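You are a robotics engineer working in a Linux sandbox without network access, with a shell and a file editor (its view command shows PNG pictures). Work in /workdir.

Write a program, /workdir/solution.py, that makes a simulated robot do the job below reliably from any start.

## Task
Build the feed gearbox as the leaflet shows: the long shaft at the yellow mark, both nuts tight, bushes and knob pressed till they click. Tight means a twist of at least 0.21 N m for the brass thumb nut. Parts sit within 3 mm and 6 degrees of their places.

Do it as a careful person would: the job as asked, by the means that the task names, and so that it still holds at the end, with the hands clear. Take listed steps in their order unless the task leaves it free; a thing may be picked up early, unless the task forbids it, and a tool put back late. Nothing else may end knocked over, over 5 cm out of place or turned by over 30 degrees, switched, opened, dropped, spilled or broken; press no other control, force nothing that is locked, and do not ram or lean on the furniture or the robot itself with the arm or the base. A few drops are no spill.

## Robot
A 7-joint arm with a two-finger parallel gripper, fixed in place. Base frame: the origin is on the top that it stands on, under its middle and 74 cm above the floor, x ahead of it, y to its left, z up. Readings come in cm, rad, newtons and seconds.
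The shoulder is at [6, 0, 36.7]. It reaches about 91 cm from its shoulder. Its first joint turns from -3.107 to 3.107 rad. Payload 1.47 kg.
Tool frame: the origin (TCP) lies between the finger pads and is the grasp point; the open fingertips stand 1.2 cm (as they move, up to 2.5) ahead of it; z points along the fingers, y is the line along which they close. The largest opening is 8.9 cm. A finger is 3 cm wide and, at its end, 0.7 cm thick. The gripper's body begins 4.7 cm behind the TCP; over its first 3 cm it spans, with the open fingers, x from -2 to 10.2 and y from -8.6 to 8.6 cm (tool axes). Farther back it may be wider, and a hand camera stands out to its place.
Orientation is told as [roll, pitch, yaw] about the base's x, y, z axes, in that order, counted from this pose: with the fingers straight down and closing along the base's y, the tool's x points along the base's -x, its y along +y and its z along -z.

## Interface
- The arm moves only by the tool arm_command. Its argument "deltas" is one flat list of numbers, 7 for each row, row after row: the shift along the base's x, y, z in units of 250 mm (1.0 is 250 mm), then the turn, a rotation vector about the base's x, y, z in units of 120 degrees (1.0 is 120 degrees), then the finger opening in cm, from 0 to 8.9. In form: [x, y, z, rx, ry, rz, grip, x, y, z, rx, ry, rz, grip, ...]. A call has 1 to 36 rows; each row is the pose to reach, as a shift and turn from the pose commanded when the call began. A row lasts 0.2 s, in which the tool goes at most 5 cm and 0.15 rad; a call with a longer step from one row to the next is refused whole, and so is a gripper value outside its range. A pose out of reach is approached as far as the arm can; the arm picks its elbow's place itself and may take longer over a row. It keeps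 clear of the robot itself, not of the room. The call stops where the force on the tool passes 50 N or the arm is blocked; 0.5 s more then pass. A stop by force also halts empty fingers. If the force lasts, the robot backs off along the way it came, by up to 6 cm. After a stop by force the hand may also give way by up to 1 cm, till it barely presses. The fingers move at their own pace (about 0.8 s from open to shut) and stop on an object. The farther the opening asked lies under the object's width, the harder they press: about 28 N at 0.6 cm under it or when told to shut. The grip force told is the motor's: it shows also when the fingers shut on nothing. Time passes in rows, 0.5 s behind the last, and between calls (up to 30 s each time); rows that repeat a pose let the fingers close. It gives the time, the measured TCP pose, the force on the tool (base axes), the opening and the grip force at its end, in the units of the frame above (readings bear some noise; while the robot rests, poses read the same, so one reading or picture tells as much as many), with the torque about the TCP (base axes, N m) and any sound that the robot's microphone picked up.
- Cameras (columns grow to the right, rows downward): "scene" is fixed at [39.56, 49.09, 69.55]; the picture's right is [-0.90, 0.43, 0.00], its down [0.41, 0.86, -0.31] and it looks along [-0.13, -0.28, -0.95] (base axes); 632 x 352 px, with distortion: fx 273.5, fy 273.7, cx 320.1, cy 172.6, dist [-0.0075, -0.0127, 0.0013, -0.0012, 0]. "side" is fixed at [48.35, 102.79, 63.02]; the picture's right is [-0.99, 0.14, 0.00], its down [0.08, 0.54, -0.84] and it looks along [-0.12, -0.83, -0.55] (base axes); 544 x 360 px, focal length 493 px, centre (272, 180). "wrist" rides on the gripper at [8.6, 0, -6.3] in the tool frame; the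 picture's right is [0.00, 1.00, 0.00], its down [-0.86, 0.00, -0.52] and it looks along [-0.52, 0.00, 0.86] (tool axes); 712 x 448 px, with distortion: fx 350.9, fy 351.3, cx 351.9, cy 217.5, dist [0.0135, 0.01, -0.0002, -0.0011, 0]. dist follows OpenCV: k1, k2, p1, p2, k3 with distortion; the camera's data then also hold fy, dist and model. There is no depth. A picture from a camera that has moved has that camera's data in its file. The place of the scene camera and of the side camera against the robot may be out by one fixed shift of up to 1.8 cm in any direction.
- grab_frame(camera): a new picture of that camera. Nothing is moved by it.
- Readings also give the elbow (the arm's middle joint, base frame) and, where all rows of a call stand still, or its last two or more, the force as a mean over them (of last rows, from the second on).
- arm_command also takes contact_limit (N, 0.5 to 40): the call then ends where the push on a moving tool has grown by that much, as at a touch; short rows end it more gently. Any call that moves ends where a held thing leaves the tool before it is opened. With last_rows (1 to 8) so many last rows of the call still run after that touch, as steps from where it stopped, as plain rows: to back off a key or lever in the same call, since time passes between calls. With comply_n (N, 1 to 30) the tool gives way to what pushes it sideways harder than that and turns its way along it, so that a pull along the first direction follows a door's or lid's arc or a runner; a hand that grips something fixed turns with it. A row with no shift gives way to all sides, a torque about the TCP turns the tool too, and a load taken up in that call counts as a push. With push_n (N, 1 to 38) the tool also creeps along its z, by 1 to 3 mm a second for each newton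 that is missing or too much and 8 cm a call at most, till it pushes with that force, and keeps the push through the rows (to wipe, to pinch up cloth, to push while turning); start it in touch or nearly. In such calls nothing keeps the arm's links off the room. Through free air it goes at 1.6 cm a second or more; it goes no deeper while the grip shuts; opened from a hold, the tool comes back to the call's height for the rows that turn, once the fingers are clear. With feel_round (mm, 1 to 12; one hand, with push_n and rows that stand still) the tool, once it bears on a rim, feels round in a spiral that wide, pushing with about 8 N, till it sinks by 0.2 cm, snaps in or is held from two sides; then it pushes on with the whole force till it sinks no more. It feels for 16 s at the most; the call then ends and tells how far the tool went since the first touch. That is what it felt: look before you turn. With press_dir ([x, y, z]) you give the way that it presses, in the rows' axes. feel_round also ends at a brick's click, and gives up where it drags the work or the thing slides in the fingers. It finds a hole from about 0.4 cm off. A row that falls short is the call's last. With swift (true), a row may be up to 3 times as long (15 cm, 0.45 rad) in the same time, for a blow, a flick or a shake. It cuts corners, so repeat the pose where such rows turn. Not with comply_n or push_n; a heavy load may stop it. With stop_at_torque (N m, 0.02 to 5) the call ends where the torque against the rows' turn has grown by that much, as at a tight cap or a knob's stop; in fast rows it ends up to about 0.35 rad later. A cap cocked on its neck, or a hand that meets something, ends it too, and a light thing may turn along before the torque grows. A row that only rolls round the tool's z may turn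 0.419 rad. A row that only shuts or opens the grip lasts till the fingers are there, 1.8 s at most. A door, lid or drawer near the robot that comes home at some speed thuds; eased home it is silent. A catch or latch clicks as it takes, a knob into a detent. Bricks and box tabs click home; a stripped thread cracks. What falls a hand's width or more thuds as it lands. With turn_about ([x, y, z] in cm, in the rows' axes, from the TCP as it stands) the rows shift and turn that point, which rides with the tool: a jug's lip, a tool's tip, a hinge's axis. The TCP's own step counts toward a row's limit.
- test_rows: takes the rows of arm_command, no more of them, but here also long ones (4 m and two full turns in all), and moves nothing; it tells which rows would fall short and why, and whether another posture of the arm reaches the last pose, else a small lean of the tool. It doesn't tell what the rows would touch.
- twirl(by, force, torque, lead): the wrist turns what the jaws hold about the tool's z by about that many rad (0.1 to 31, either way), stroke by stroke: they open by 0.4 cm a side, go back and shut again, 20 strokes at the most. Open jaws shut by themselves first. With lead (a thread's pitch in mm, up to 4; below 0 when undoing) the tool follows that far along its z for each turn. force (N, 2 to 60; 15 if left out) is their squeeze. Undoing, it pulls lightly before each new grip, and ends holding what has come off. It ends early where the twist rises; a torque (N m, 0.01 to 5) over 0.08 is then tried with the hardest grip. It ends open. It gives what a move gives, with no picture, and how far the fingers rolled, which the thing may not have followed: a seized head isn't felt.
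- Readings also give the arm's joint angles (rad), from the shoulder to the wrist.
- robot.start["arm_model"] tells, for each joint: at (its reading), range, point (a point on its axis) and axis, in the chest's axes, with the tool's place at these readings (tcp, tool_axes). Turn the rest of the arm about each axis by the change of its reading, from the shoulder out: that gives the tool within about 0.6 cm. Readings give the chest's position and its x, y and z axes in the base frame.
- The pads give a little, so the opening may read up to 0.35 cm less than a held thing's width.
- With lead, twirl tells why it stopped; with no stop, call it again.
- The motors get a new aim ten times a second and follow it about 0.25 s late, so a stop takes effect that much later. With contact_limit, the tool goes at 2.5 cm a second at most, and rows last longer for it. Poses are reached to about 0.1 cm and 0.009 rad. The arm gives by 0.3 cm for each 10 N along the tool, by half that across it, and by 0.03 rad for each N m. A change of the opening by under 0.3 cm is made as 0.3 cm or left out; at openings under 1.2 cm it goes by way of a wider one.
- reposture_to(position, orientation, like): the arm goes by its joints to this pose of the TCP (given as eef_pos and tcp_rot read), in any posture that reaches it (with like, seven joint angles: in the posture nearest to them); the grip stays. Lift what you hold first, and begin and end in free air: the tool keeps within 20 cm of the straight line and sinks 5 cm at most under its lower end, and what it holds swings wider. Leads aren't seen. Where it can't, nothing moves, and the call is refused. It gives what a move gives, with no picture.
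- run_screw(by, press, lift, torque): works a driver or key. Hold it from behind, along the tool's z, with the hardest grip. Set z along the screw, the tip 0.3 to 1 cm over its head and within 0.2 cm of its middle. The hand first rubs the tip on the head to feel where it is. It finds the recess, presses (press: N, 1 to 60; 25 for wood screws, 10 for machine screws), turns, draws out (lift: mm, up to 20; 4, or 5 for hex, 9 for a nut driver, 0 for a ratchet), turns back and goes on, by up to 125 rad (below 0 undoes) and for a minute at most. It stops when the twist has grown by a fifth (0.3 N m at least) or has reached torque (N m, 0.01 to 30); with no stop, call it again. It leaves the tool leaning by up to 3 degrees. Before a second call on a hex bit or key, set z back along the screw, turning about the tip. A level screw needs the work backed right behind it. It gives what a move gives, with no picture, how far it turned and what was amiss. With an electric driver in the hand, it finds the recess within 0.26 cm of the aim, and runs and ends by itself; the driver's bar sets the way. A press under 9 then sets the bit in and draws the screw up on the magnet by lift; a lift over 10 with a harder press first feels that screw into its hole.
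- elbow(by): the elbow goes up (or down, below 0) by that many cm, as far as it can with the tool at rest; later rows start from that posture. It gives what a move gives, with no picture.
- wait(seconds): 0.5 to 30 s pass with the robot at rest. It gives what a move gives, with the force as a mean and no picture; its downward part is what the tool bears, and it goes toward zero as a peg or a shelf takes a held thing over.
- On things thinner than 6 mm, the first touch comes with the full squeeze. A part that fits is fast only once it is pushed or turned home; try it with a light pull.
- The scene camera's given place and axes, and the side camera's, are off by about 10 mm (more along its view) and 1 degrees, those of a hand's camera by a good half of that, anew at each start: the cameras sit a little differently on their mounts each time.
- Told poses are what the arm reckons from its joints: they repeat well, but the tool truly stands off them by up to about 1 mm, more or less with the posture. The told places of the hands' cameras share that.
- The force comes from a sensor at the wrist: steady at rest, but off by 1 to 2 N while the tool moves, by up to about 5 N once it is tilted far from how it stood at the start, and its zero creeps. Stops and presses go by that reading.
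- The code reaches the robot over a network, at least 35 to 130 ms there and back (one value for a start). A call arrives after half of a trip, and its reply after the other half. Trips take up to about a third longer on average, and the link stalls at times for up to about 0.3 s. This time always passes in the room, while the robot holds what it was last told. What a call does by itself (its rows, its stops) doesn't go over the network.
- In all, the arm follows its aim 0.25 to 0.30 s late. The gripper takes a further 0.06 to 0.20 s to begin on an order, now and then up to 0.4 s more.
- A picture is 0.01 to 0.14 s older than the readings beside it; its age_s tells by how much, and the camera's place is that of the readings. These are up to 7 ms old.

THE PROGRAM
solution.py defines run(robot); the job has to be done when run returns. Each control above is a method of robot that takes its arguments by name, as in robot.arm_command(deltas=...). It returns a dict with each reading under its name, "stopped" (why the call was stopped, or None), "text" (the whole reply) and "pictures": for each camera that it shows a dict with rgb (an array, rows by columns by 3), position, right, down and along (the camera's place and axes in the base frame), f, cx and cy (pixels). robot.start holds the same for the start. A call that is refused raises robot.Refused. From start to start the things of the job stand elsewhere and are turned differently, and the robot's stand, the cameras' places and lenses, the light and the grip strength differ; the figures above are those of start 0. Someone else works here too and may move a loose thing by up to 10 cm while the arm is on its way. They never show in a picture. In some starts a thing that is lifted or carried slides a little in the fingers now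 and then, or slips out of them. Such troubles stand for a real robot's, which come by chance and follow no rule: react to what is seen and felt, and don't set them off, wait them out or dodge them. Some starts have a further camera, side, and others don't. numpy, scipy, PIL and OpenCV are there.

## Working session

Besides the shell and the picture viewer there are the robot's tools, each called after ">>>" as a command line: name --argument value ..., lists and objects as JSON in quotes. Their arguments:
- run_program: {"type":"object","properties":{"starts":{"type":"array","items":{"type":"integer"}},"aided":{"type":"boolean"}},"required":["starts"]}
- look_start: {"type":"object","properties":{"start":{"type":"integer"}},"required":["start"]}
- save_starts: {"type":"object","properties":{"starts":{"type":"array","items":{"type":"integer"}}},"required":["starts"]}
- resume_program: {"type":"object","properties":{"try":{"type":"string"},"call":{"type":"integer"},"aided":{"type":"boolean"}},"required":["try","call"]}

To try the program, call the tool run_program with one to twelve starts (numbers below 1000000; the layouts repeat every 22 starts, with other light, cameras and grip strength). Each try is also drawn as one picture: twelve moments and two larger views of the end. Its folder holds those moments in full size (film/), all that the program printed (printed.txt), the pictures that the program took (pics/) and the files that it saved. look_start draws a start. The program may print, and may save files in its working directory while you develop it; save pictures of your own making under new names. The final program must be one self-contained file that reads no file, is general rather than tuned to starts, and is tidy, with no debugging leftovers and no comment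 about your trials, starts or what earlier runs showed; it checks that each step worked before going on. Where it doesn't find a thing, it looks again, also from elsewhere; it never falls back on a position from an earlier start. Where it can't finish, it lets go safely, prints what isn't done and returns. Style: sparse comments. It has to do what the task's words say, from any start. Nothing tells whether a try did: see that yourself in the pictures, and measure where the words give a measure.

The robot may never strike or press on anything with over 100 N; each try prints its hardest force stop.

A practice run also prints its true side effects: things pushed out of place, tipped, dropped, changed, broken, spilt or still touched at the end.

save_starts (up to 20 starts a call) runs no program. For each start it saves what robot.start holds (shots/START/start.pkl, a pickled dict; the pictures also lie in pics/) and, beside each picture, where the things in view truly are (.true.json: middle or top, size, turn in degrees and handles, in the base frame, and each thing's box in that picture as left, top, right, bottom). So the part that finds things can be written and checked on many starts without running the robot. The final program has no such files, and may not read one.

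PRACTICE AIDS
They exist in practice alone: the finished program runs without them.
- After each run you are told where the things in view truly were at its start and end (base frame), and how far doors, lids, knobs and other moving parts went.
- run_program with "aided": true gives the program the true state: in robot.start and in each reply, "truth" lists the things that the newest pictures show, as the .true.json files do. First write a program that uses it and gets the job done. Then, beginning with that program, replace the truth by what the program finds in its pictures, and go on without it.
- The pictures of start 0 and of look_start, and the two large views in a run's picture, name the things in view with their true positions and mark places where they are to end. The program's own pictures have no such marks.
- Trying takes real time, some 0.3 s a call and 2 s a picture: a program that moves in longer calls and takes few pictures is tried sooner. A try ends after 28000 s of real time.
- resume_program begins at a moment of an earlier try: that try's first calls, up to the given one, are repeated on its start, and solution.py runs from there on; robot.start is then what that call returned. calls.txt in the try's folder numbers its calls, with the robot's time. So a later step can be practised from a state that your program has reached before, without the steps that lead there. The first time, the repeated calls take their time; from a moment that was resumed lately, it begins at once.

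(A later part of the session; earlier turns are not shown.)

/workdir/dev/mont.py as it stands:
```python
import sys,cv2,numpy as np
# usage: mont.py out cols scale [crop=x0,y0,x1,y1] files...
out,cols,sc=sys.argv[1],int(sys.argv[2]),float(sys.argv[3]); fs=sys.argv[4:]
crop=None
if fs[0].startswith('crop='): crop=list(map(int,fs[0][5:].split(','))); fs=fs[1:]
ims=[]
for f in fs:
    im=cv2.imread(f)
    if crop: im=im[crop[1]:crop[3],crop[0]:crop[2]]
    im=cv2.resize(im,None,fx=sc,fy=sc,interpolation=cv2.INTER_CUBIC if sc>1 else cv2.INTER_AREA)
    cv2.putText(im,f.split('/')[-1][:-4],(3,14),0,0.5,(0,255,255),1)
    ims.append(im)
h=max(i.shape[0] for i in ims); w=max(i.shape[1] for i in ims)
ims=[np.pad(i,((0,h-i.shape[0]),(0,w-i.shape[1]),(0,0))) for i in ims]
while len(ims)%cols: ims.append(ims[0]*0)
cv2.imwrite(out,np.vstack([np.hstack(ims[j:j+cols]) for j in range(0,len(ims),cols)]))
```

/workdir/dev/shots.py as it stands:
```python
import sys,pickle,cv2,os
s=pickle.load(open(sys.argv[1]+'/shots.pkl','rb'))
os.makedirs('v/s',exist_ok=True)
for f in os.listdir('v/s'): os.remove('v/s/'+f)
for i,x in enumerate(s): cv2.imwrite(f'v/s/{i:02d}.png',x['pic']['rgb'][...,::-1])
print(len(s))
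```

View /workdir/v/a.png

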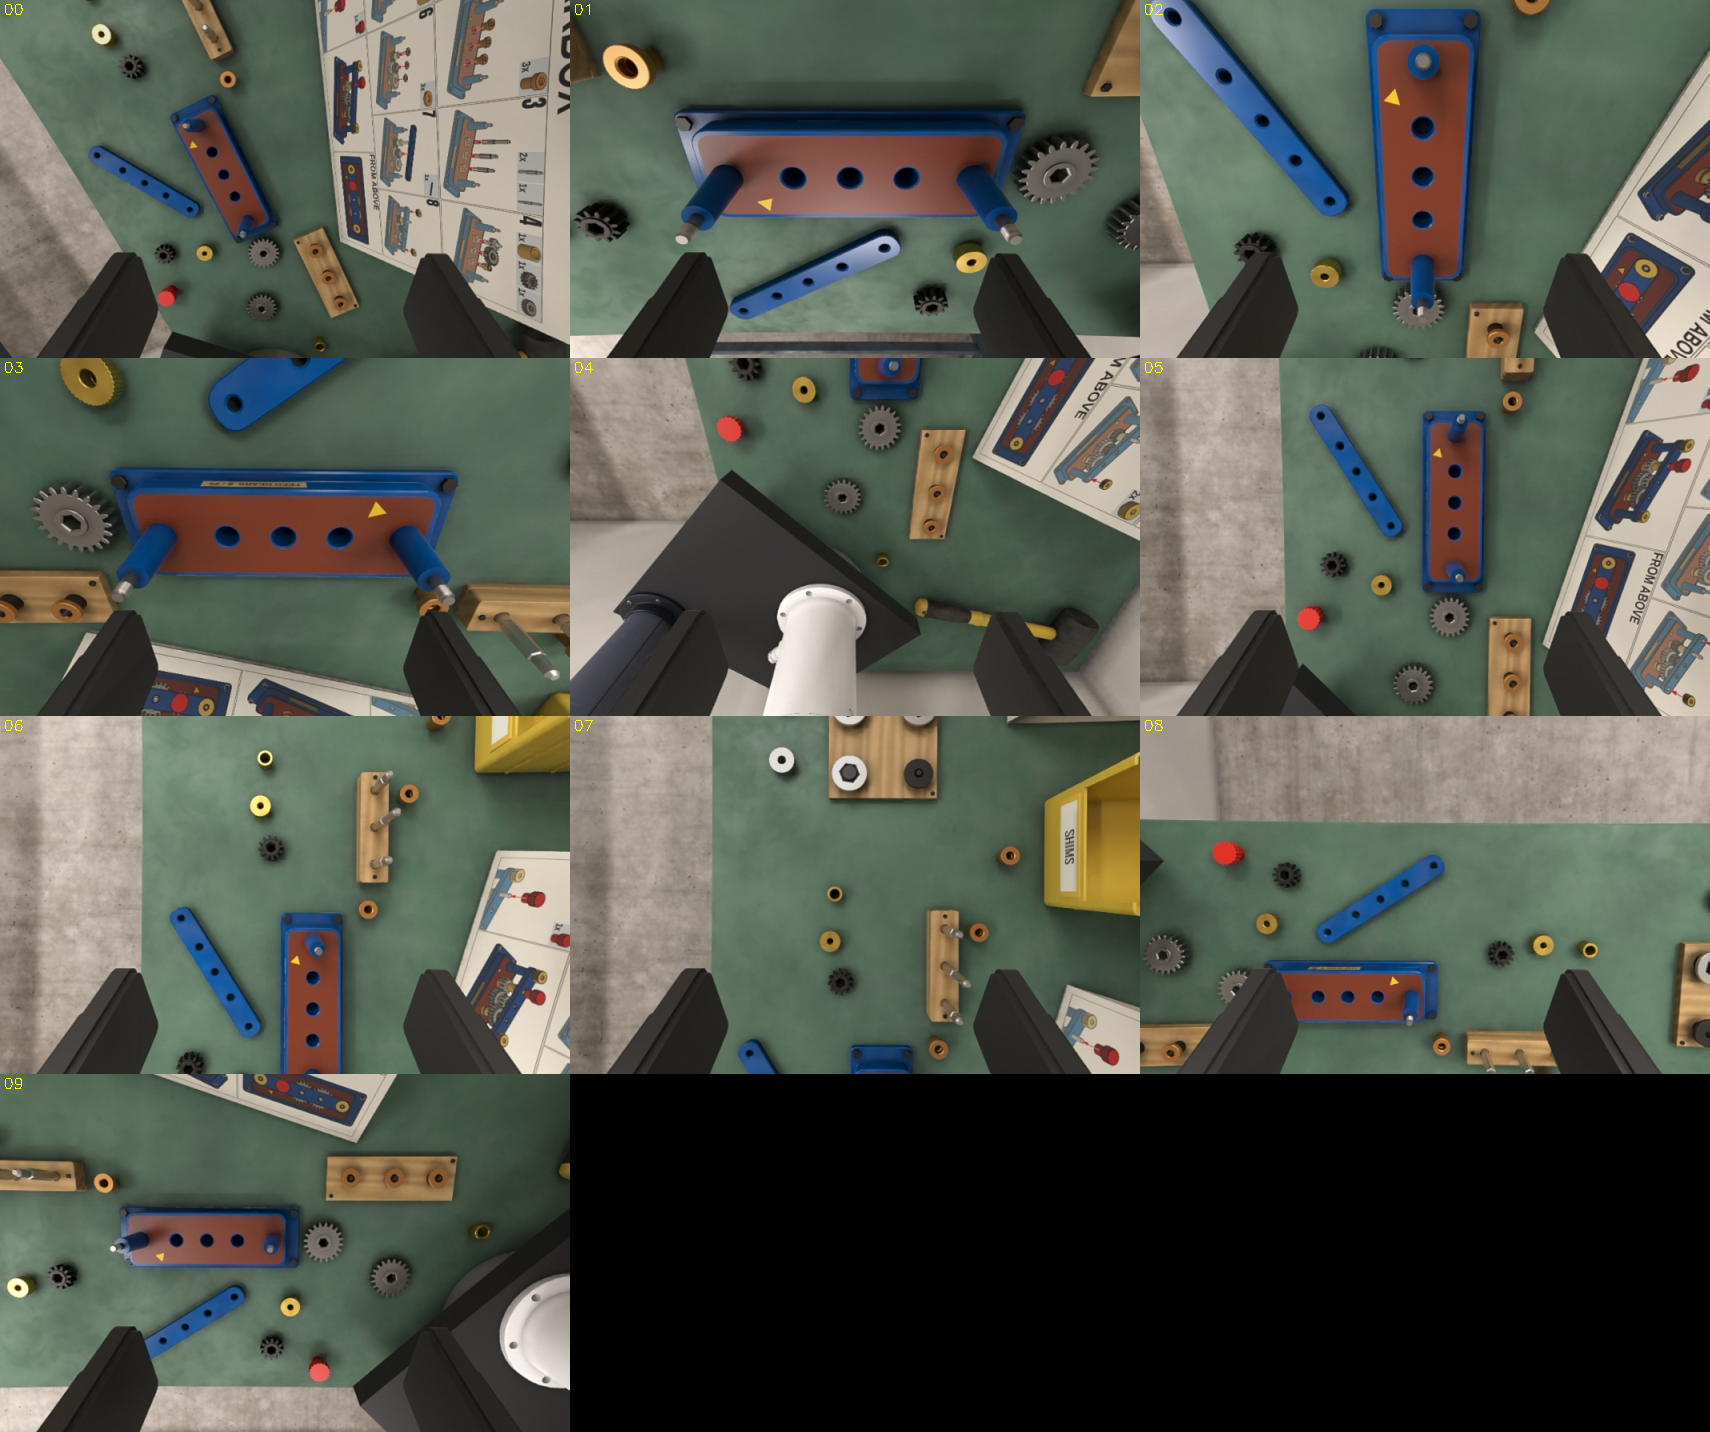

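```bash
cd /workdir; python - <<'E'
import pickle,json,glob
for f in sorted(glob.glob('shots/0/pics/*.true.json')):
    print(f)
    for t in json.load(open(f)) if isinstance(json.load(open(f)),list) else json.load(open(f))['things']: print(' ',{k:v for k,v in t.items() if k!='box'})
E
cat runs/005_start0/calls.txt | head -60; cat runs/005_start0/printed.txt | cut -c1-330 | tail -40
```

```text
shots/0/pics/000_scene.true.json
  {'name': 'long gear shaft', 'centre': [62.2, 33.2, 5.1], 'size': [1.1, 1.3, 9.0], 'yaw': -135.0, 'tilt': 0, 'foot_top_z': [0.6, 9.6]}
  {'name': 'shaft washer', 'centre': [32.5, 3.5, 2.1], 'size': [2.4, 2.4, 0.4], 'yaw': -135.0, 'tilt': 0, 'foot_top_z': [1.9, 2.3]}
  {'name': 'short gear shaft', 'centre': [65.6, 36.6, 4.0], 'size': [1.1, 1.3, 6.9], 'yaw': -135.0, 'tilt': 0, 'foot_top_z': [0.6, 7.5]}
  {'name': 'shaft washer', 'centre': [28.6, -0.3, 2.1], 'size': [2.4, 2.4, 0.4], 'yaw': -135.0, 'tilt': 0, 'foot_top_z': [1.9, 2.3]}
  {'name': 'short gear shaft', 'centre': [58.8, 29.9, 4.0], 'size': [1.1, 1.3, 6.9], 'yaw': -135.0, 'tilt': 0, 'foot_top_z': [0.6, 7.5]}
  {'name': 'shaft washer', 'centre': [24.7, -4.2, 2.1], 'size': [2.4, 2.4, 0.4], 'yaw': -135.0, 'tilt': 0, 'foot_top_z': [1.9, 2.3]}
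  {'name': 'small gear', 'centre': [26.5, 18.8, 0.8], 'size': [3.4, 3.4, 1.6], 'yaw': -117.0, 'tilt': 0, 'foot_top_z': [0.0, 1.6]}
  {'name': 'large gear', 'centre': [18.2, 5.5, 0.8], 'size': [5.4, 5.4, 1.6], 'yaw': -172.0, 'tilt': 0, 'foot_top_z': [0.0, 1.6]}
  {'name': 'small gear', 'centre': [48.3, 35.8, 0.8], 'size': [3.4, 3.4, 1.6], 'yaw': 136.0, 'tilt': 0, 'foot_top_z': [0.0, 1.6]}
  {'name': 'large gear', 'centre': [37.9, 7.8, 0.8], 'size': [5.4, 5.4, 1.6], 'yaw': -36.0, 'tilt': 0, 'foot_top_z': [0.0, 1.6]}
  {'name': 'gear spacer', 'centre': [44.4, 19.3, 0.8], 'size': [2.0, 2.0, 1.6], 'yaw': -43.0, 'tilt': 0, 'foot_top_z': [0.0, 1.6]}
  {'name': 'gear spacer', 'centre': [54.4, 17.6, 0.8], 'size': [2.0, 2.0, 1.6], 'yaw': 134.0, 'tilt': 0, 'foot_top_z': [0.0, 1.6]}
  {'name': 'gear bridge', 'centre': [32.4, 33.4, 0.5], 'size': [20.0, 3.0, 1.0], 'yaw': -162.0, 'tilt': 0, 'foot_top_z': [0.0, 1.0]}
  {'name': 'flanged bush', 'centre': [68.9, 46.2, 1.2], 'size': [2.4, 2.4, 2.3], 'yaw': 105.0, 'tilt': 0, 'foot_top_z': [0.0, 2.3]}
  {'name': 'flanged bush', 'centre': [57.7, 38.2, 1.2], 'size': [2.4, 2.4, 2.3], 'yaw': -163.0, 'tilt': 0, 'foot_top_z': [0.0, 2.3]}
  {'name': 'flanged bush', 'centre': [48.9, 23.5, 1.2], 'size': [2.4, 2.4, 2.3], 'yaw': 72.0, 'tilt': 0, 'foot_top_z': [0.0, 2.3]}
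shots/0/pics/000_side.true.json
  {'name': 'long gear shaft', 'centre': [62.2, 33.2, 5.1], 'size': [1.1, 1.3, 9.0], 'yaw': -135.0, 'tilt': 0, 'foot_top_z': [0.6, 9.6]}
  {'name': 'shaft washer', 'centre': [32.5, 3.5, 2.1], 'size': [2.4, 2.4, 0.4], 'yaw': -135.0, 'tilt': 0, 'foot_top_z': [1.9, 2.3]}
  {'name': 'short gear shaft', 'centre': [65.6, 36.6, 4.0], 'size': [1.1, 1.3, 6.9], 'yaw': -135.0, 'tilt': 0, 'foot_top_z': [0.6, 7.5]}
  {'name': 'shaft washer', 'centre': [28.6, -0.3, 2.1], 'size': [2.4, 2.4, 0.4], 'yaw': -135.0, 'tilt': 0, 'foot_top_z': [1.9, 2.3]}
  {'name': 'short gear shaft', 'centre': [58.8, 29.9, 4.0], 'size': [1.1, 1.3, 6.9], 'yaw': -135.0, 'tilt': 0, 'foot_top_z': [0.6, 7.5]}
  {'name': 'shaft washer', 'centre': [24.7, -4.2, 2.1], 'size': [2.4, 2.4, 0.4], 'yaw': -135.0, 'tilt': 0, 'foot_top_z': [1.9, 2.3]}
  {'name': 'small gear', 'centre': [26.5, 18.8, 0.8], 'size': [3.4, 3.4, 1.6], 'yaw': -117.0, 'tilt': 0, 'foot_top_z': [0.0, 1.6]}
  {'name': 'large gear', 'centre': [18.2, 5.5, 0.8], 'size': [5.4, 5.4, 1.6], 'yaw': -172.0, 'tilt': 0, 'foot_top_z': [0.0, 1.6]}
  {'name': 'small gear', 'centre': [48.3, 35.8, 0.8], 'size': [3.4, 3.4, 1.6], 'yaw': 136.0, 'tilt': 0, 'foot_top_z': [0.0, 1.6]}
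  {'name': 'large gear', 'centre': [37.9, 7.8, 0.8], 'size': [5.4, 5.4, 1.6], 'yaw': -36.0, 'tilt': 0, 'foot_top_z': [0.0, 1.6]}
  {'name': 'gear spacer', 'centre': [44.4, 19.3, 0.8], 'size': [2.0, 2.0, 1.6], 'yaw': -43.0, 'tilt': 0, 'foot_top_z': [0.0, 1.6]}
  {'name': 'gear spacer', 'centre': [54.4, 17.6, 0.8], 'size': [2.0, 2.0, 1.6], 'yaw': 134.0, 'tilt': 0, 'foot_top_z': [0.0, 1.6]}
  {'name': 'gear bridge', 'centre': [32.4, 33.4, 0.5], 'size': [20.0, 3.0, 1.0], 'yaw': -162.0, 'tilt': 0, 'foot_top_z': [0.0, 1.0]}
  {'name': 'flanged bush', 'centre': [68.9, 46.2, 1.2], 'size': [2.4, 2.4, 2.3], 'yaw': 105.0, 'tilt': 0, 'foot_top_z': [0.0, 2.3]}
  {'name': 'flanged bush', 'centre': [57.7, 38.2, 1.2], 'size': [2.4, 2.4, 2.3], 'yaw': -163.0, 'tilt': 0, 'foot_top_z': [0.0, 2.3]}
  {'name': 'flanged bush', 'centre': [48.9, 23.5, 1.2], 'size': [2.4, 2.4, 2.3], 'yaw': 72.0, 'tilt': 0, 'foot_top_z': [0.0, 2.3]}
shots/0/pics/000_wrist.true.json
  {'name': 'long gear shaft', 'centre': [62.2, 33.2, 5.1], 'size': [1.1, 1.3, 9.0], 'yaw': -135.0, 'tilt': 0, 'foot_top_z': [0.6, 9.6]}
  {'name': 'shaft washer', 'centre': [32.5, 3.5, 2.1], 'size': [2.4, 2.4, 0.4], 'yaw': -135.0, 'tilt': 0, 'foot_top_z': [1.9, 2.3]}
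  {'name': 'short gear shaft', 'centre': [65.6, 36.6, 4.0], 'size': [1.1, 1.3, 6.9], 'yaw': -135.0, 'tilt': 0, 'foot_top_z': [0.6, 7.5]}
  {'name': 'shaft washer', 'centre': [28.6, -0.3, 2.1], 'size': [2.4, 2.4, 0.4], 'yaw': -135.0, 'tilt': 0, 'foot_top_z': [1.9, 2.3]}
  {'name': 'short gear shaft', 'centre': [58.8, 29.9, 4.0], 'size': [1.1, 1.3, 6.9], 'yaw': -135.0, 'tilt': 0, 'foot_top_z': [0.6, 7.5]}
  {'name': 'shaft washer', 'centre': [24.7, -4.2, 2.1], 'size': [2.4, 2.4, 0.4], 'yaw': -135.0, 'tilt': 0, 'foot_top_z': [1.9, 2.3]}
  {'name': 'small gear', 'centre': [26.5, 18.8, 0.8], 'size': [3.4, 3.4, 1.6], 'yaw': -117.0, 'tilt': 0, 'foot_top_z': [0.0, 1.6]}
  {'name': 'large gear', 'centre': [18.2, 5.5, 0.8], 'size': [5.4, 5.4, 1.6], 'yaw': -172.0, 'tilt': 0, 'foot_top_z': [0.0, 1.6]}
  {'name': 'small gear', 'centre': [48.3, 35.8, 0.8], 'size': [3.4, 3.4, 1.6], 'yaw': 136.0, 'tilt': 0, 'foot_top_z': [0.0, 1.6]}
  {'name': 'large gear', 'centre': [37.9, 7.8, 0.8], 'size': [5.4, 5.4, 1.6], 'yaw': -36.0, 'tilt': 0, 'foot_top_z': [0.0, 1.6]}
  {'name': 'gear spacer', 'centre': [44.4, 19.3, 0.8], 'size': [2.0, 2.0, 1.6], 'yaw': -43.0, 'tilt': 0, 'foot_top_z': [0.0, 1.6]}
  {'name': 'gear spacer', 'centre': [54.4, 17.6, 0.8], 'size': [2.0, 2.0, 1.6], 'yaw': 134.0, 'tilt': 0, 'foot_top_z': [0.0, 1.6]}
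  {'name': 'gear bridge', 'centre': [32.4, 33.4, 0.5], 'size': [20.0, 3.0, 1.0], 'yaw': -162.0, 'tilt': 0, 'foot_top_z': [0.0, 1.0]}
  {'name': 'flanged bush', 'centre': [68.9, 46.2, 1.2], 'size': [2.4, 2.4, 2.3], 'yaw': 105.0, 'tilt': 0, 'foot_top_z': [0.0, 2.3]}
  {'name': 'flanged bush', 'centre': [57.7, 38.2, 1.2], 'size': [2.4, 2.4, 2.3], 'yaw': -163.0, 'tilt': 0, 'foot_top_z': [0.0, 2.3]}
  {'name': 'flanged bush', 'centre': [48.9, 23.5, 1.2], 'size': [2.4, 2.4, 2.3], 'yaw': 72.0, 'tilt': 0, 'foot_top_z': [0.0, 2.3]}
1 2.7 s reposture_to
2 5.0 s arm_command
3 6.3 s arm_command
4 6.4 s grab_frame
5 8.4 s arm_command
6 8.5 s grab_frame
7 9.9 s arm_command
8 12.4 s reposture_to
9 13.6 s arm_command
10 13.7 s grab_frame
11 15.1 s arm_command
12 16.5 s arm_command
13 17.9 s arm_command
14 19.3 s arm_command
15 20.7 s arm_command
16 22.1 s arm_command
17 23.5 s arm_command
18 24.9 s arm_command
19 26.3 s arm_command
20 27.7 s arm_command
21 29.1 s arm_command
22 30.6 s arm_command
23 32.0 s arm_command
24 33.4 s arm_command
25 33.4 s grab_frame
26 35.7 s arm_command
27 36.7 s arm_command
28 36.8 s grab_frame
29 38.8 s arm_command
30 39.8 s arm_command
31 41.2 s arm_command
32 42.6 s arm_command
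33 44.1 s arm_command
34 45.5 s arm_command
35 46.9 s arm_command
36 48.3 s arm_command
37 49.7 s arm_command
38 51.1 s arm_command
39 52.5 s arm_command
40 53.9 s arm_command
41 54.9 s arm_command
42 56.1 s arm_command
43 58.7 s arm_command
44 61.1 s reposture_to
45 62.3 s arm_command
46 62.3 s grab_frame
47 63.5 s arm_command
48 65.3 s reposture_to
49 66.2 s arm_command
50 66.2 s grab_frame
51 67.5 s arm_command
52 71.2 s reposture_to
53 72.6 s arm_command
54 72.6 s grab_frame
55 74.7 s arm_command
go [42.7  25.12  7.84] err [ 0.03 -0.01 -0.02] [ 0.001 -0.001  0.002] F [0.0, 0.0, 0.0] w 3.4 q [0.62, 0.421, -0.017, 2.334, 0.019, 0.386, 1.368] None
fingers 0 clock: 38.8 | eef_pos: [42.73, 25.11, 7.81] | force: [0.0, 0.0, 0.1] | mean force: [-0.01, 0.03, 0.05] | wrist_torque: [0.0, 0.01, -0.01] | gripper_width: 0.0 | grip_force: 22.6
go [42.7  25.12  6.82] err [-0.01  0.04  0.03] [0.    0.    0.002] F [-0.1, -0.1, 0.0] w 0.0 q [0.62, 0.45, -0.016, 2.328, 0.021, 0.361, 1.368] None
go [42.7  25.12  6.42] err [ 0.01  0.06 -0.02] [0.    0.    0.002] F [0.3, -0.1, 0.2] w 0.0 q [0.62, 0.463, -0.016, 2.327, 0.021, 0.351, 1.368] None
4.0 clock: 41.2 | eef_pos: [42.71, 25.18, 6.4] | force: [0.3, -0.1, 0.2] | mean force: [0.21, 0.0, 0.15] | wrist_torque: [0.01, 0.04, -0.02] | gripper_width: 0.0 | grip_force: 22.2
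go [42.7  25.12  6.27] err [-0.04  0.01  0.  ] [0.    0.    0.002] F [0.1, -0.1, 0.0] w 0.0 q [0.62, 0.466, -0.016, 2.327, 0.021, 0.347, 1.368] None
3.85 clock: 42.6 | eef_pos: [42.66, 25.13, 6.27] | force: [0.1, -0.1, 0.0] | mean force: [0.07, -0.07, 0.04] | wrist_torque: [0.01, 0.01, -0.01] | gripper_width: 0.0 | grip_force: 22.7
go [42.7  25.12  6.12] err [-0.01  0.02 -0.03] [0.    0.    0.002] F [0.0, -0.1, 0.1] w 0.0 q [0.618, 0.473, -0.016, 2.325, 0.023, 0.344, 1.368] None
3.7 clock: 44.1 | eef_pos: [42.69, 25.14, 6.09] | force: [0.0, -0.1, 0.1] | mean force: [-0.03, -0.09, 0.19] | wrist_torque: [0.01, 0.0, -0.01] | gripper_width: 0.0 | grip_force: 22.8
go [42.7  25.12  5.97] err [-0.01  0.01  0.03] [0.    0.    0.002] F [0.2, -0.2, 0.1] w 0.0 q [0.618, 0.476, -0.016, 2.325, 0.023, 0.34, 1.368] None
3.55 clock: 45.5 | eef_pos: [42.69, 25.13, 6.0] | force: [0.2, -0.2, 0.1] | mean force: [0.2, -0.08, 0.0] | wrist_torque: [0.02, 0.03, -0.01] | gripper_width: 0.0 | grip_force: 22.4
go [42.7  25.12  5.82] err [0.   0.04 0.04] [ 0.001 -0.001  0.002] F [0.1, 0.1, 2.1] w 0.0 q [0.618, 0.48, -0.016, 2.323, 0.023, 0.337, 1.368] None
3.4 clock: 46.9 | eef_pos: [42.7, 25.16, 5.86] | force: [0.1, 0.1, 2.1] | mean force: [-0.05, -0.04, 1.22] | wrist_torque: [-0.01, 0.01, -0.01] | gripper_width: 0.0 | grip_force: 21.6
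go [42.7  25.12  5.67] err [0.02 0.05 0.18] [0.    0.    0.002] F [-0.8, -0.5, 5.2] w 0.0 q [0.618, 0.482, -0.016, 2.321, 0.023, 0.339, 1.368] None
3.25 clock: 48.3 | eef_pos: [42.72, 25.17, 5.85] | force: [-0.8, -0.5, 5.2] | mean force: [-0.8, -0.47, 5.17] | wrist_torque: [-0.03, 0.04, -0.01] | gripper_width: 0.0 | grip_force: 22.3
go [42.7  25.12  5.52] err [0.03 0.06 0.33] [0.    0.    0.002] F [-1.8, -1.1, 7.6] w 0.0 q [0.618, 0.482, -0.016, 2.321, 0.023, 0.339, 1.368] None
3.1 clock: 49.7 | eef_pos: [42.73, 25.18, 5.85] | force: [-1.8, -1.1, 7.6] | mean force: [-1.75, -1.11, 7.74] | wrist_torque: [-0.06, 0.06, -0.01] | gripper_width: 0.0 | grip_force: 22.2
go [42.7  25.12  5.37] err [0.03 0.06 0.47] [ 0.001 -0.001  0.002] F [-2.9, -1.1, 11.9] w 0.0 q [0.618, 0.482, -0.014, 2.321, 0.023, 0.337, 1.367] None
2.95 clock: 51.1 | eef_pos: [42.73, 25.18, 5.84] | force: [-2.9, -1.1, 11.9] | mean force: [-2.91, -1.18, 11.77] | wrist_torque: [-0.06, 0.07, -0.01] | gripper_width: 0.0 | grip_force: 21.6
go [42.7  25.12  5.22] err [0.03 0.06 0.62] [ 0.001 -0.001  0.002] F [-3.9, -1.7, 14.3] w 0.0 q [0.618, 0.482, -0.014, 2.321, 0.023, 0.337, 1.367] None
     clock: 52.5 | eef_pos: [42.73, 25.18, 5.84] | tcp_rot: [-0.002, 0.0, 2.358] | force: [-3.9, -1.7, 14.3] | mean force: [-3.76, -1.71, 14.28] | wrist_torque: [-0.07, 0.08, -0.01] | gripper_width: 0.0 | grip_force: 21.6 | joints allow a turn about the tool's z of: [2.443, -5.236]
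2.8 clock: 52.5 | eef_pos: [42.73, 25.18, 5.84] | force: [-3.9, -1.7, 14.3] | mean force: [-3.76, -1.71, 14.28] | wrist_torque: [-0.07, 0.08, -0.01] | gripper_width: 0.0 | grip_force: 21.6
go [42.7  25.12  5.07] err [0.02 0.08 0.66] [-0.     0.003 -0.002] F [-9.8, -5.8, 31.5] w 0.0 q [0.618, 0.485, -0.014, 2.32, 0.024, 0.337, 1.367] None
     clock: 53.9 | eef_pos: [42.72, 25.2, 5.73] | tcp_rot: [0.0, -0.002, 2.356] | force: [-9.8, -5.8, 31.5] | mean force: [-9.76, -5.86, 31.42] | wrist_torque: [-0.15, 0.27, -0.13] | gripper_width: 0.0 | grip_force: 21.6 | joints allow a turn about the tool's z of: [2.443, -5.236] | heard: snap
2.65 clock: 53.9 | eef_pos: [42.72, 25.2, 5.73] | force: [-9.8, -5.8, 31.5] | mean force: [-9.76, -5.86, 31.42] | wrist_torque: [-0.15, 0.27, -0.13] | gripper_width: 0.0 | grip_force: 21.6 | heard: snap
go [42.7  25.12  4.92] err [-0.05 -0.01  0.84] [-0.003 -0.     0.002] F [-2.7, -1.8, 4.8] w 0.0 q [0.621, 0.483, -0.017, 2.323, 0.024, 0.339, 1.365] stopped in row 3: the force on the tool passed its limit at 54 N (the readings are from after the stop); the commanded pose is now the measured one
     clock: 54.9 | eef_pos: [42.65, 25.11, 5.76] | tcp_rot: [0.002, 0.0, 2.358] | force: [-2.7, -1.8, 4.8] | mean force: [-15.76, -9.3, 47.85] | wrist_torque: [-0.03, 0.02, -0.02] | gripper_width: 0.0 | grip_force: 22.4 | joints allow a turn about the tool's z of: [2.443, -5.236] | stops so far: 1, the hardest at 54 N | stopped 
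2.5 clock: 54.9 | eef_pos: [42.65, 25.11, 5.76] | force: [-2.7, -1.8, 4.8] | mean force: [-15.76, -9.3, 47.85] | wrist_torque: [-0.03, 0.02, -0.02] | gripper_width: 0.0 | grip_force: 22.4 | stops so far: 1, the hardest at 54 N | stopped in row 3: the force on the tool passed its limit at 54 N (the readings are from after the sto
go [42.65 25.11 13.76] err [ 0.06  0.09 -0.09] [ 0.003 -0.003  0.   ] F [-0.1, -0.1, -0.1] w 0.0 q [0.63, 0.26, -0.028, 2.339, 0.016, 0.541, 1.374] None
fingers 8.9 clock: 58.7 | eef_pos: [42.72, 25.21, 13.67] | force: [0.0, 0.0, -0.1] | mean force: [0.0, -0.03, -0.04] | wrist_torque: [0.0, 0.0, -0.01] | gripper_width: 8.87 | grip_force: 0.0 | stops so far: 1, the hardest at 54 N
jump [18.2  5.5 16. ] ik [ 0.42 -0.49 -0.    3.02  0.    1.05  0.  ] 0.0 got [0.419, -0.497, 0.007, 3.019, 0.005, 1.052, 0.005] err [-0.05  0.02 -0.01] [-0.001 -0.004 -0.002] t 2.4 None
go [18.2  5.5 11. ] err [-0.06  0.05  0.  ] [-0.003 -0.    -0.002] F [0.1, 0.0, 0.4] w 8.87 q [0.417, -0.234, 0.01, 3.04, 0.005, 0.77, 0.005] None
go [18.2  5.5 16. ] err [-0.03  0.01 -0.04] [-0.002 -0.005 -0.003] F [0.2, 0.2, -0.1] w 8.87 q [0.415, -0.497, 0.01, 3.019, 0.007, 1.052, 0.003] None
jump [15.  -4.2 14. ] ik [-0.44 -0.3  -0.    3.   -0.    1.05 -0.  ] 0.0 got [-0.428, -0.305, -0.012, 3.005, -0.005, 1.052, 0.005] err [ 0.01 -0.02  0.01] [-0.001 -0.    -0.002] t 1.8 None
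go [15.  -4.2  9. ] err [-0.05  0.01  3.34] [-0.003  0.     0.001] F [0.0, -0.2, -0.4] w 8.87 q [-0.424, -0.218, -0.012, 3.009, -0.005, 0.962, 0.005] None
     clock: 66.2 | eef_pos: [14.95, -4.19, 12.34] | tcp_rot: [0.003, -0.61, 2.705] | force: [0.0, -0.2, -0.4] | wrist_torque: [0.04, 0.02, 0.0] | gripper_width: 8.87 | grip_force: 0.1 | out of reach, approached as far as the arm can: row 1 (row 1: the arm would meet the robot's body; short by 0.8 cm and 0.0 rad) | joints allow a
go [14.95 -4.19 17.34] err [ 0.02 -0.01 -0.01] [-0.001 -0.001  0.001] F [0.4, -0.4, -0.7] w 8.87 q [-0.422, -0.466, -0.014, 2.986, -0.007, 1.23, 0.007] None
jump [68.9 46.2 12. ] ik [ 0.63  1.1  -0.    1.1  -0.    0.5   0.01] 0.0 got [0.625, 1.103, 0.014, 1.103, -0.03, 0.496, 0.024] err [ 0.04 -0.05  0.04] [ 0.002 -0.003 -0.002] t 3.7 None
go [68.9 46.2  7. ] err [ 0.01 -0.03  0.06] [ 0.001 -0.004 -0.003] F [0.1, -0.3, -0.3] w 8.87 q [0.625, 1.216, 0.014, 1.045, -0.031, 0.442, 0.026] None
go [68.9 46.2 12. ] err [-0.04  0.   -0.04] [ 0.002 -0.003 -0.002] F [0.4, -0.4, -0.1] w 8.87 q [0.625, 1.101, 0.016, 1.11, -0.033, 0.492, 0.028] None
```

```bash
cd /workdir; python dev/shots.py runs/004_start0; python dev/mont.py v/a.png 3 0.85 v/s/1[1-9].png
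```

```text
25
```

View /workdir/v/a.png

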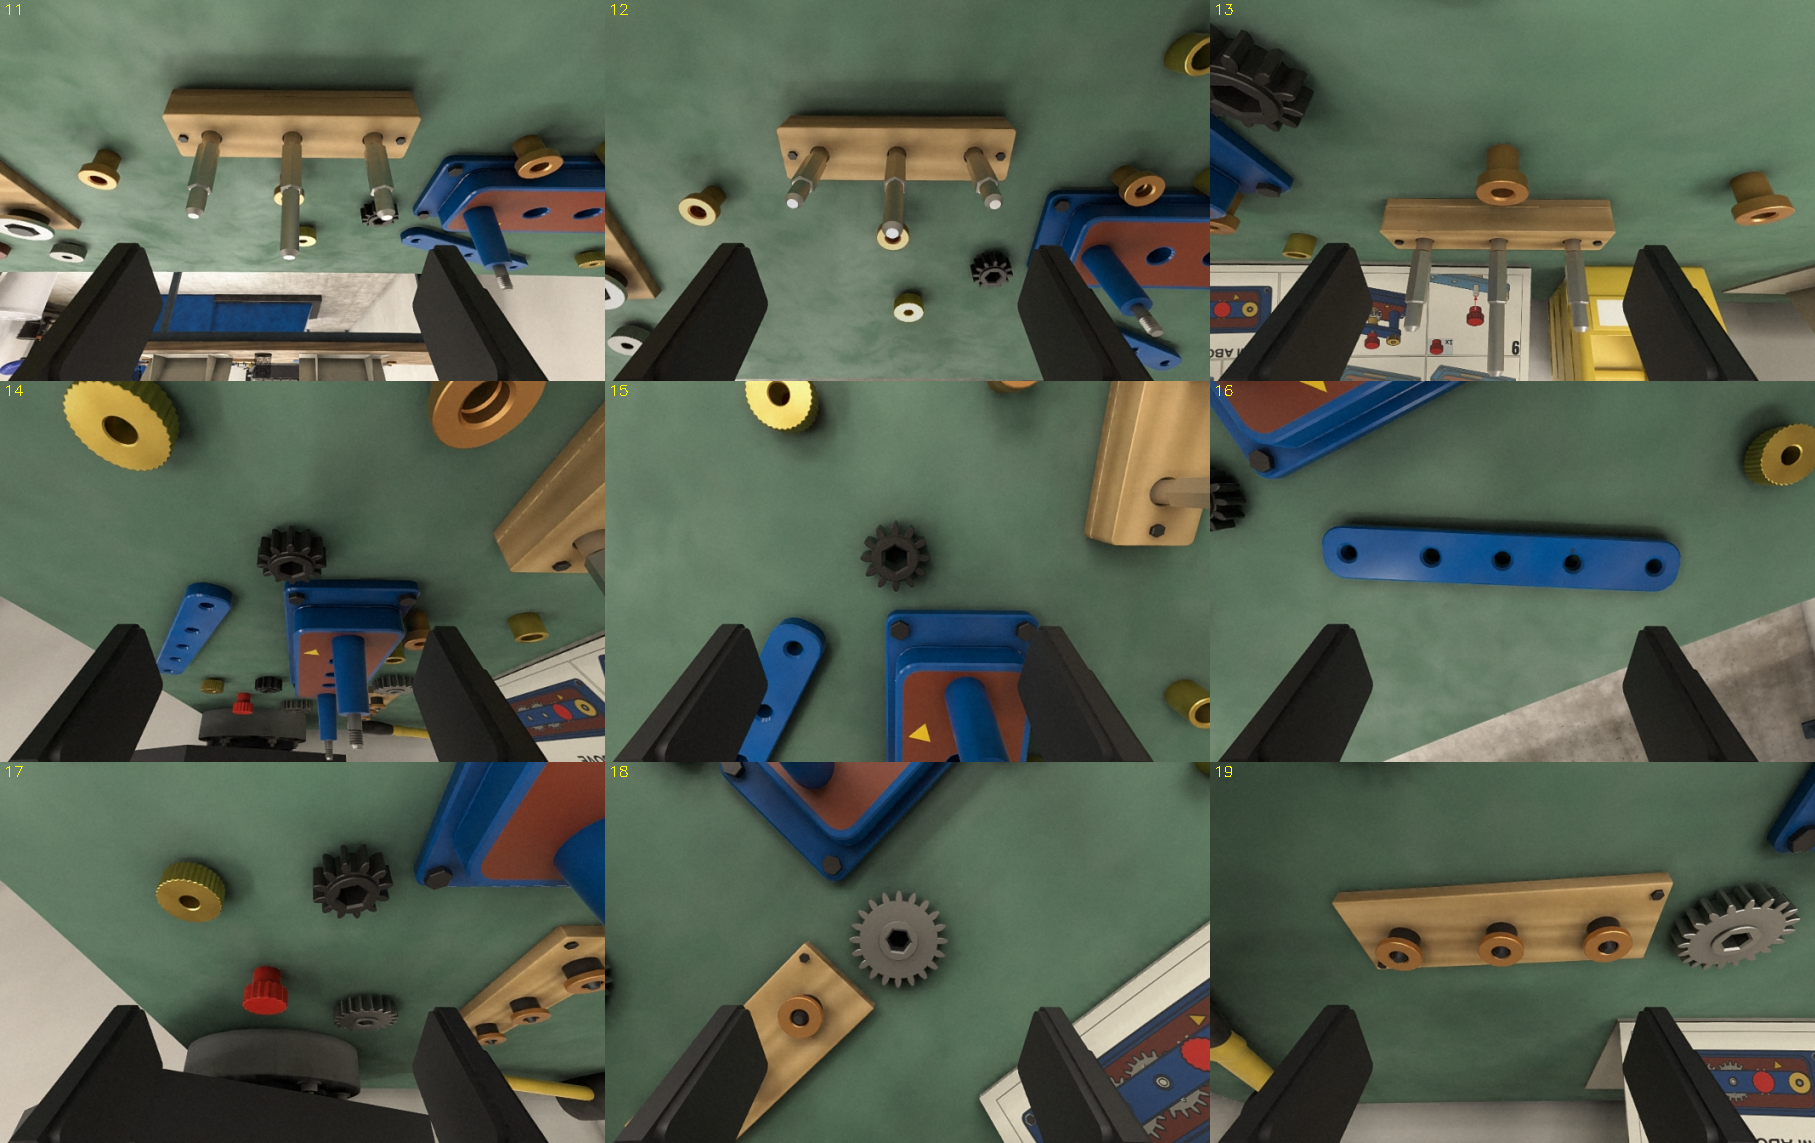

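```bash
cd /workdir; cat > dev/c1.py <<'E'
import pickle,numpy as np,cv2
S=[1,2,4,6,7,8,13,14,15,16,18,19]
ims=[]
for s in S:
    sh=pickle.load(open(f'runs/007_start{s}/shots.pkl','rb'))
    out=[]
    for x in sh:
        im=x['pic']['rgb'].astype(float); g=(im[...,1]>im[...,0]+8)&(im[...,1]>im[...,2]+8)
        out.append(np.median(im[g],0).astype(int).tolist())
    fing=np.median(sh[5]['pic']['rgb'][380:420,100:140].reshape(-1,3),0)
    print(s,out[0],out[1],out[3],out[5],out[7],out[9],fing)
    ims.append(cv2.resize(sh[0]['pic']['rgb'][...,::-1],None,fx=.66,fy=.66,interpolation=cv2.INTER_AREA))
cv2.imwrite('v/a.png',np.vstack([np.hstack(ims[i:i+4]) for i in (0,4,8)]))
E
python dev/c1.py
```

```text
1 [78, 97, 81] [78, 96, 81] [78, 98, 81] [83, 104, 87] [84, 105, 87] [81, 101, 84] [40. 38. 35.]
2 [67, 85, 70] [69, 87, 72] [66, 85, 69] [72, 92, 75] [80, 102, 83] [68, 87, 71] [62. 61. 58.]
4 [70, 87, 70] [66, 81, 66] [64, 81, 65] [68, 84, 68] [70, 87, 70] [78, 96, 78] [26. 25. 21.]
6 [90, 112, 90] [88, 110, 88] [94, 119, 95] [74, 94, 74] [93, 118, 93] [86, 108, 86] [128. 120. 105.]
7 [74, 89, 73] [65, 79, 64] [65, 80, 64] [64, 79, 63] [78, 96, 77] [62, 75, 61] [122. 110.  98.]
8 [81, 105, 84] [76, 97, 78] [68, 89, 71] [85, 110, 88] [91, 116, 93] [76, 97, 78] [40. 40. 36.]
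13 [74, 89, 69] [75, 89, 70] [73, 89, 69] [72, 88, 68] [84, 102, 79] [74, 90, 69] [50. 46. 41.]
14 [63, 79, 63] [65, 81, 66] [64, 82, 66] [69, 87, 70] [75, 95, 75] [68, 85, 68] [53. 51. 47.]
15 [64, 81, 63] [64, 79, 63] [67, 84, 65] [64, 80, 62] [68, 84, 66] [58, 72, 56] [42. 40. 36.]
16 [79, 100, 80] [74, 92, 74] [77, 98, 78] [77, 98, 78] [77, 97, 77] [76, 96, 77] [29. 28. 24.]
18 [60, 76, 60] [61, 76, 61] [68, 86, 68] [58, 74, 58] [81, 101, 80] [66, 83, 66] [29. 28. 25.]
19 [72, 89, 72] [63, 76, 62] [66, 81, 66] [75, 91, 74] [70, 86, 69] [69, 84, 69] [37. 34. 31.]
```

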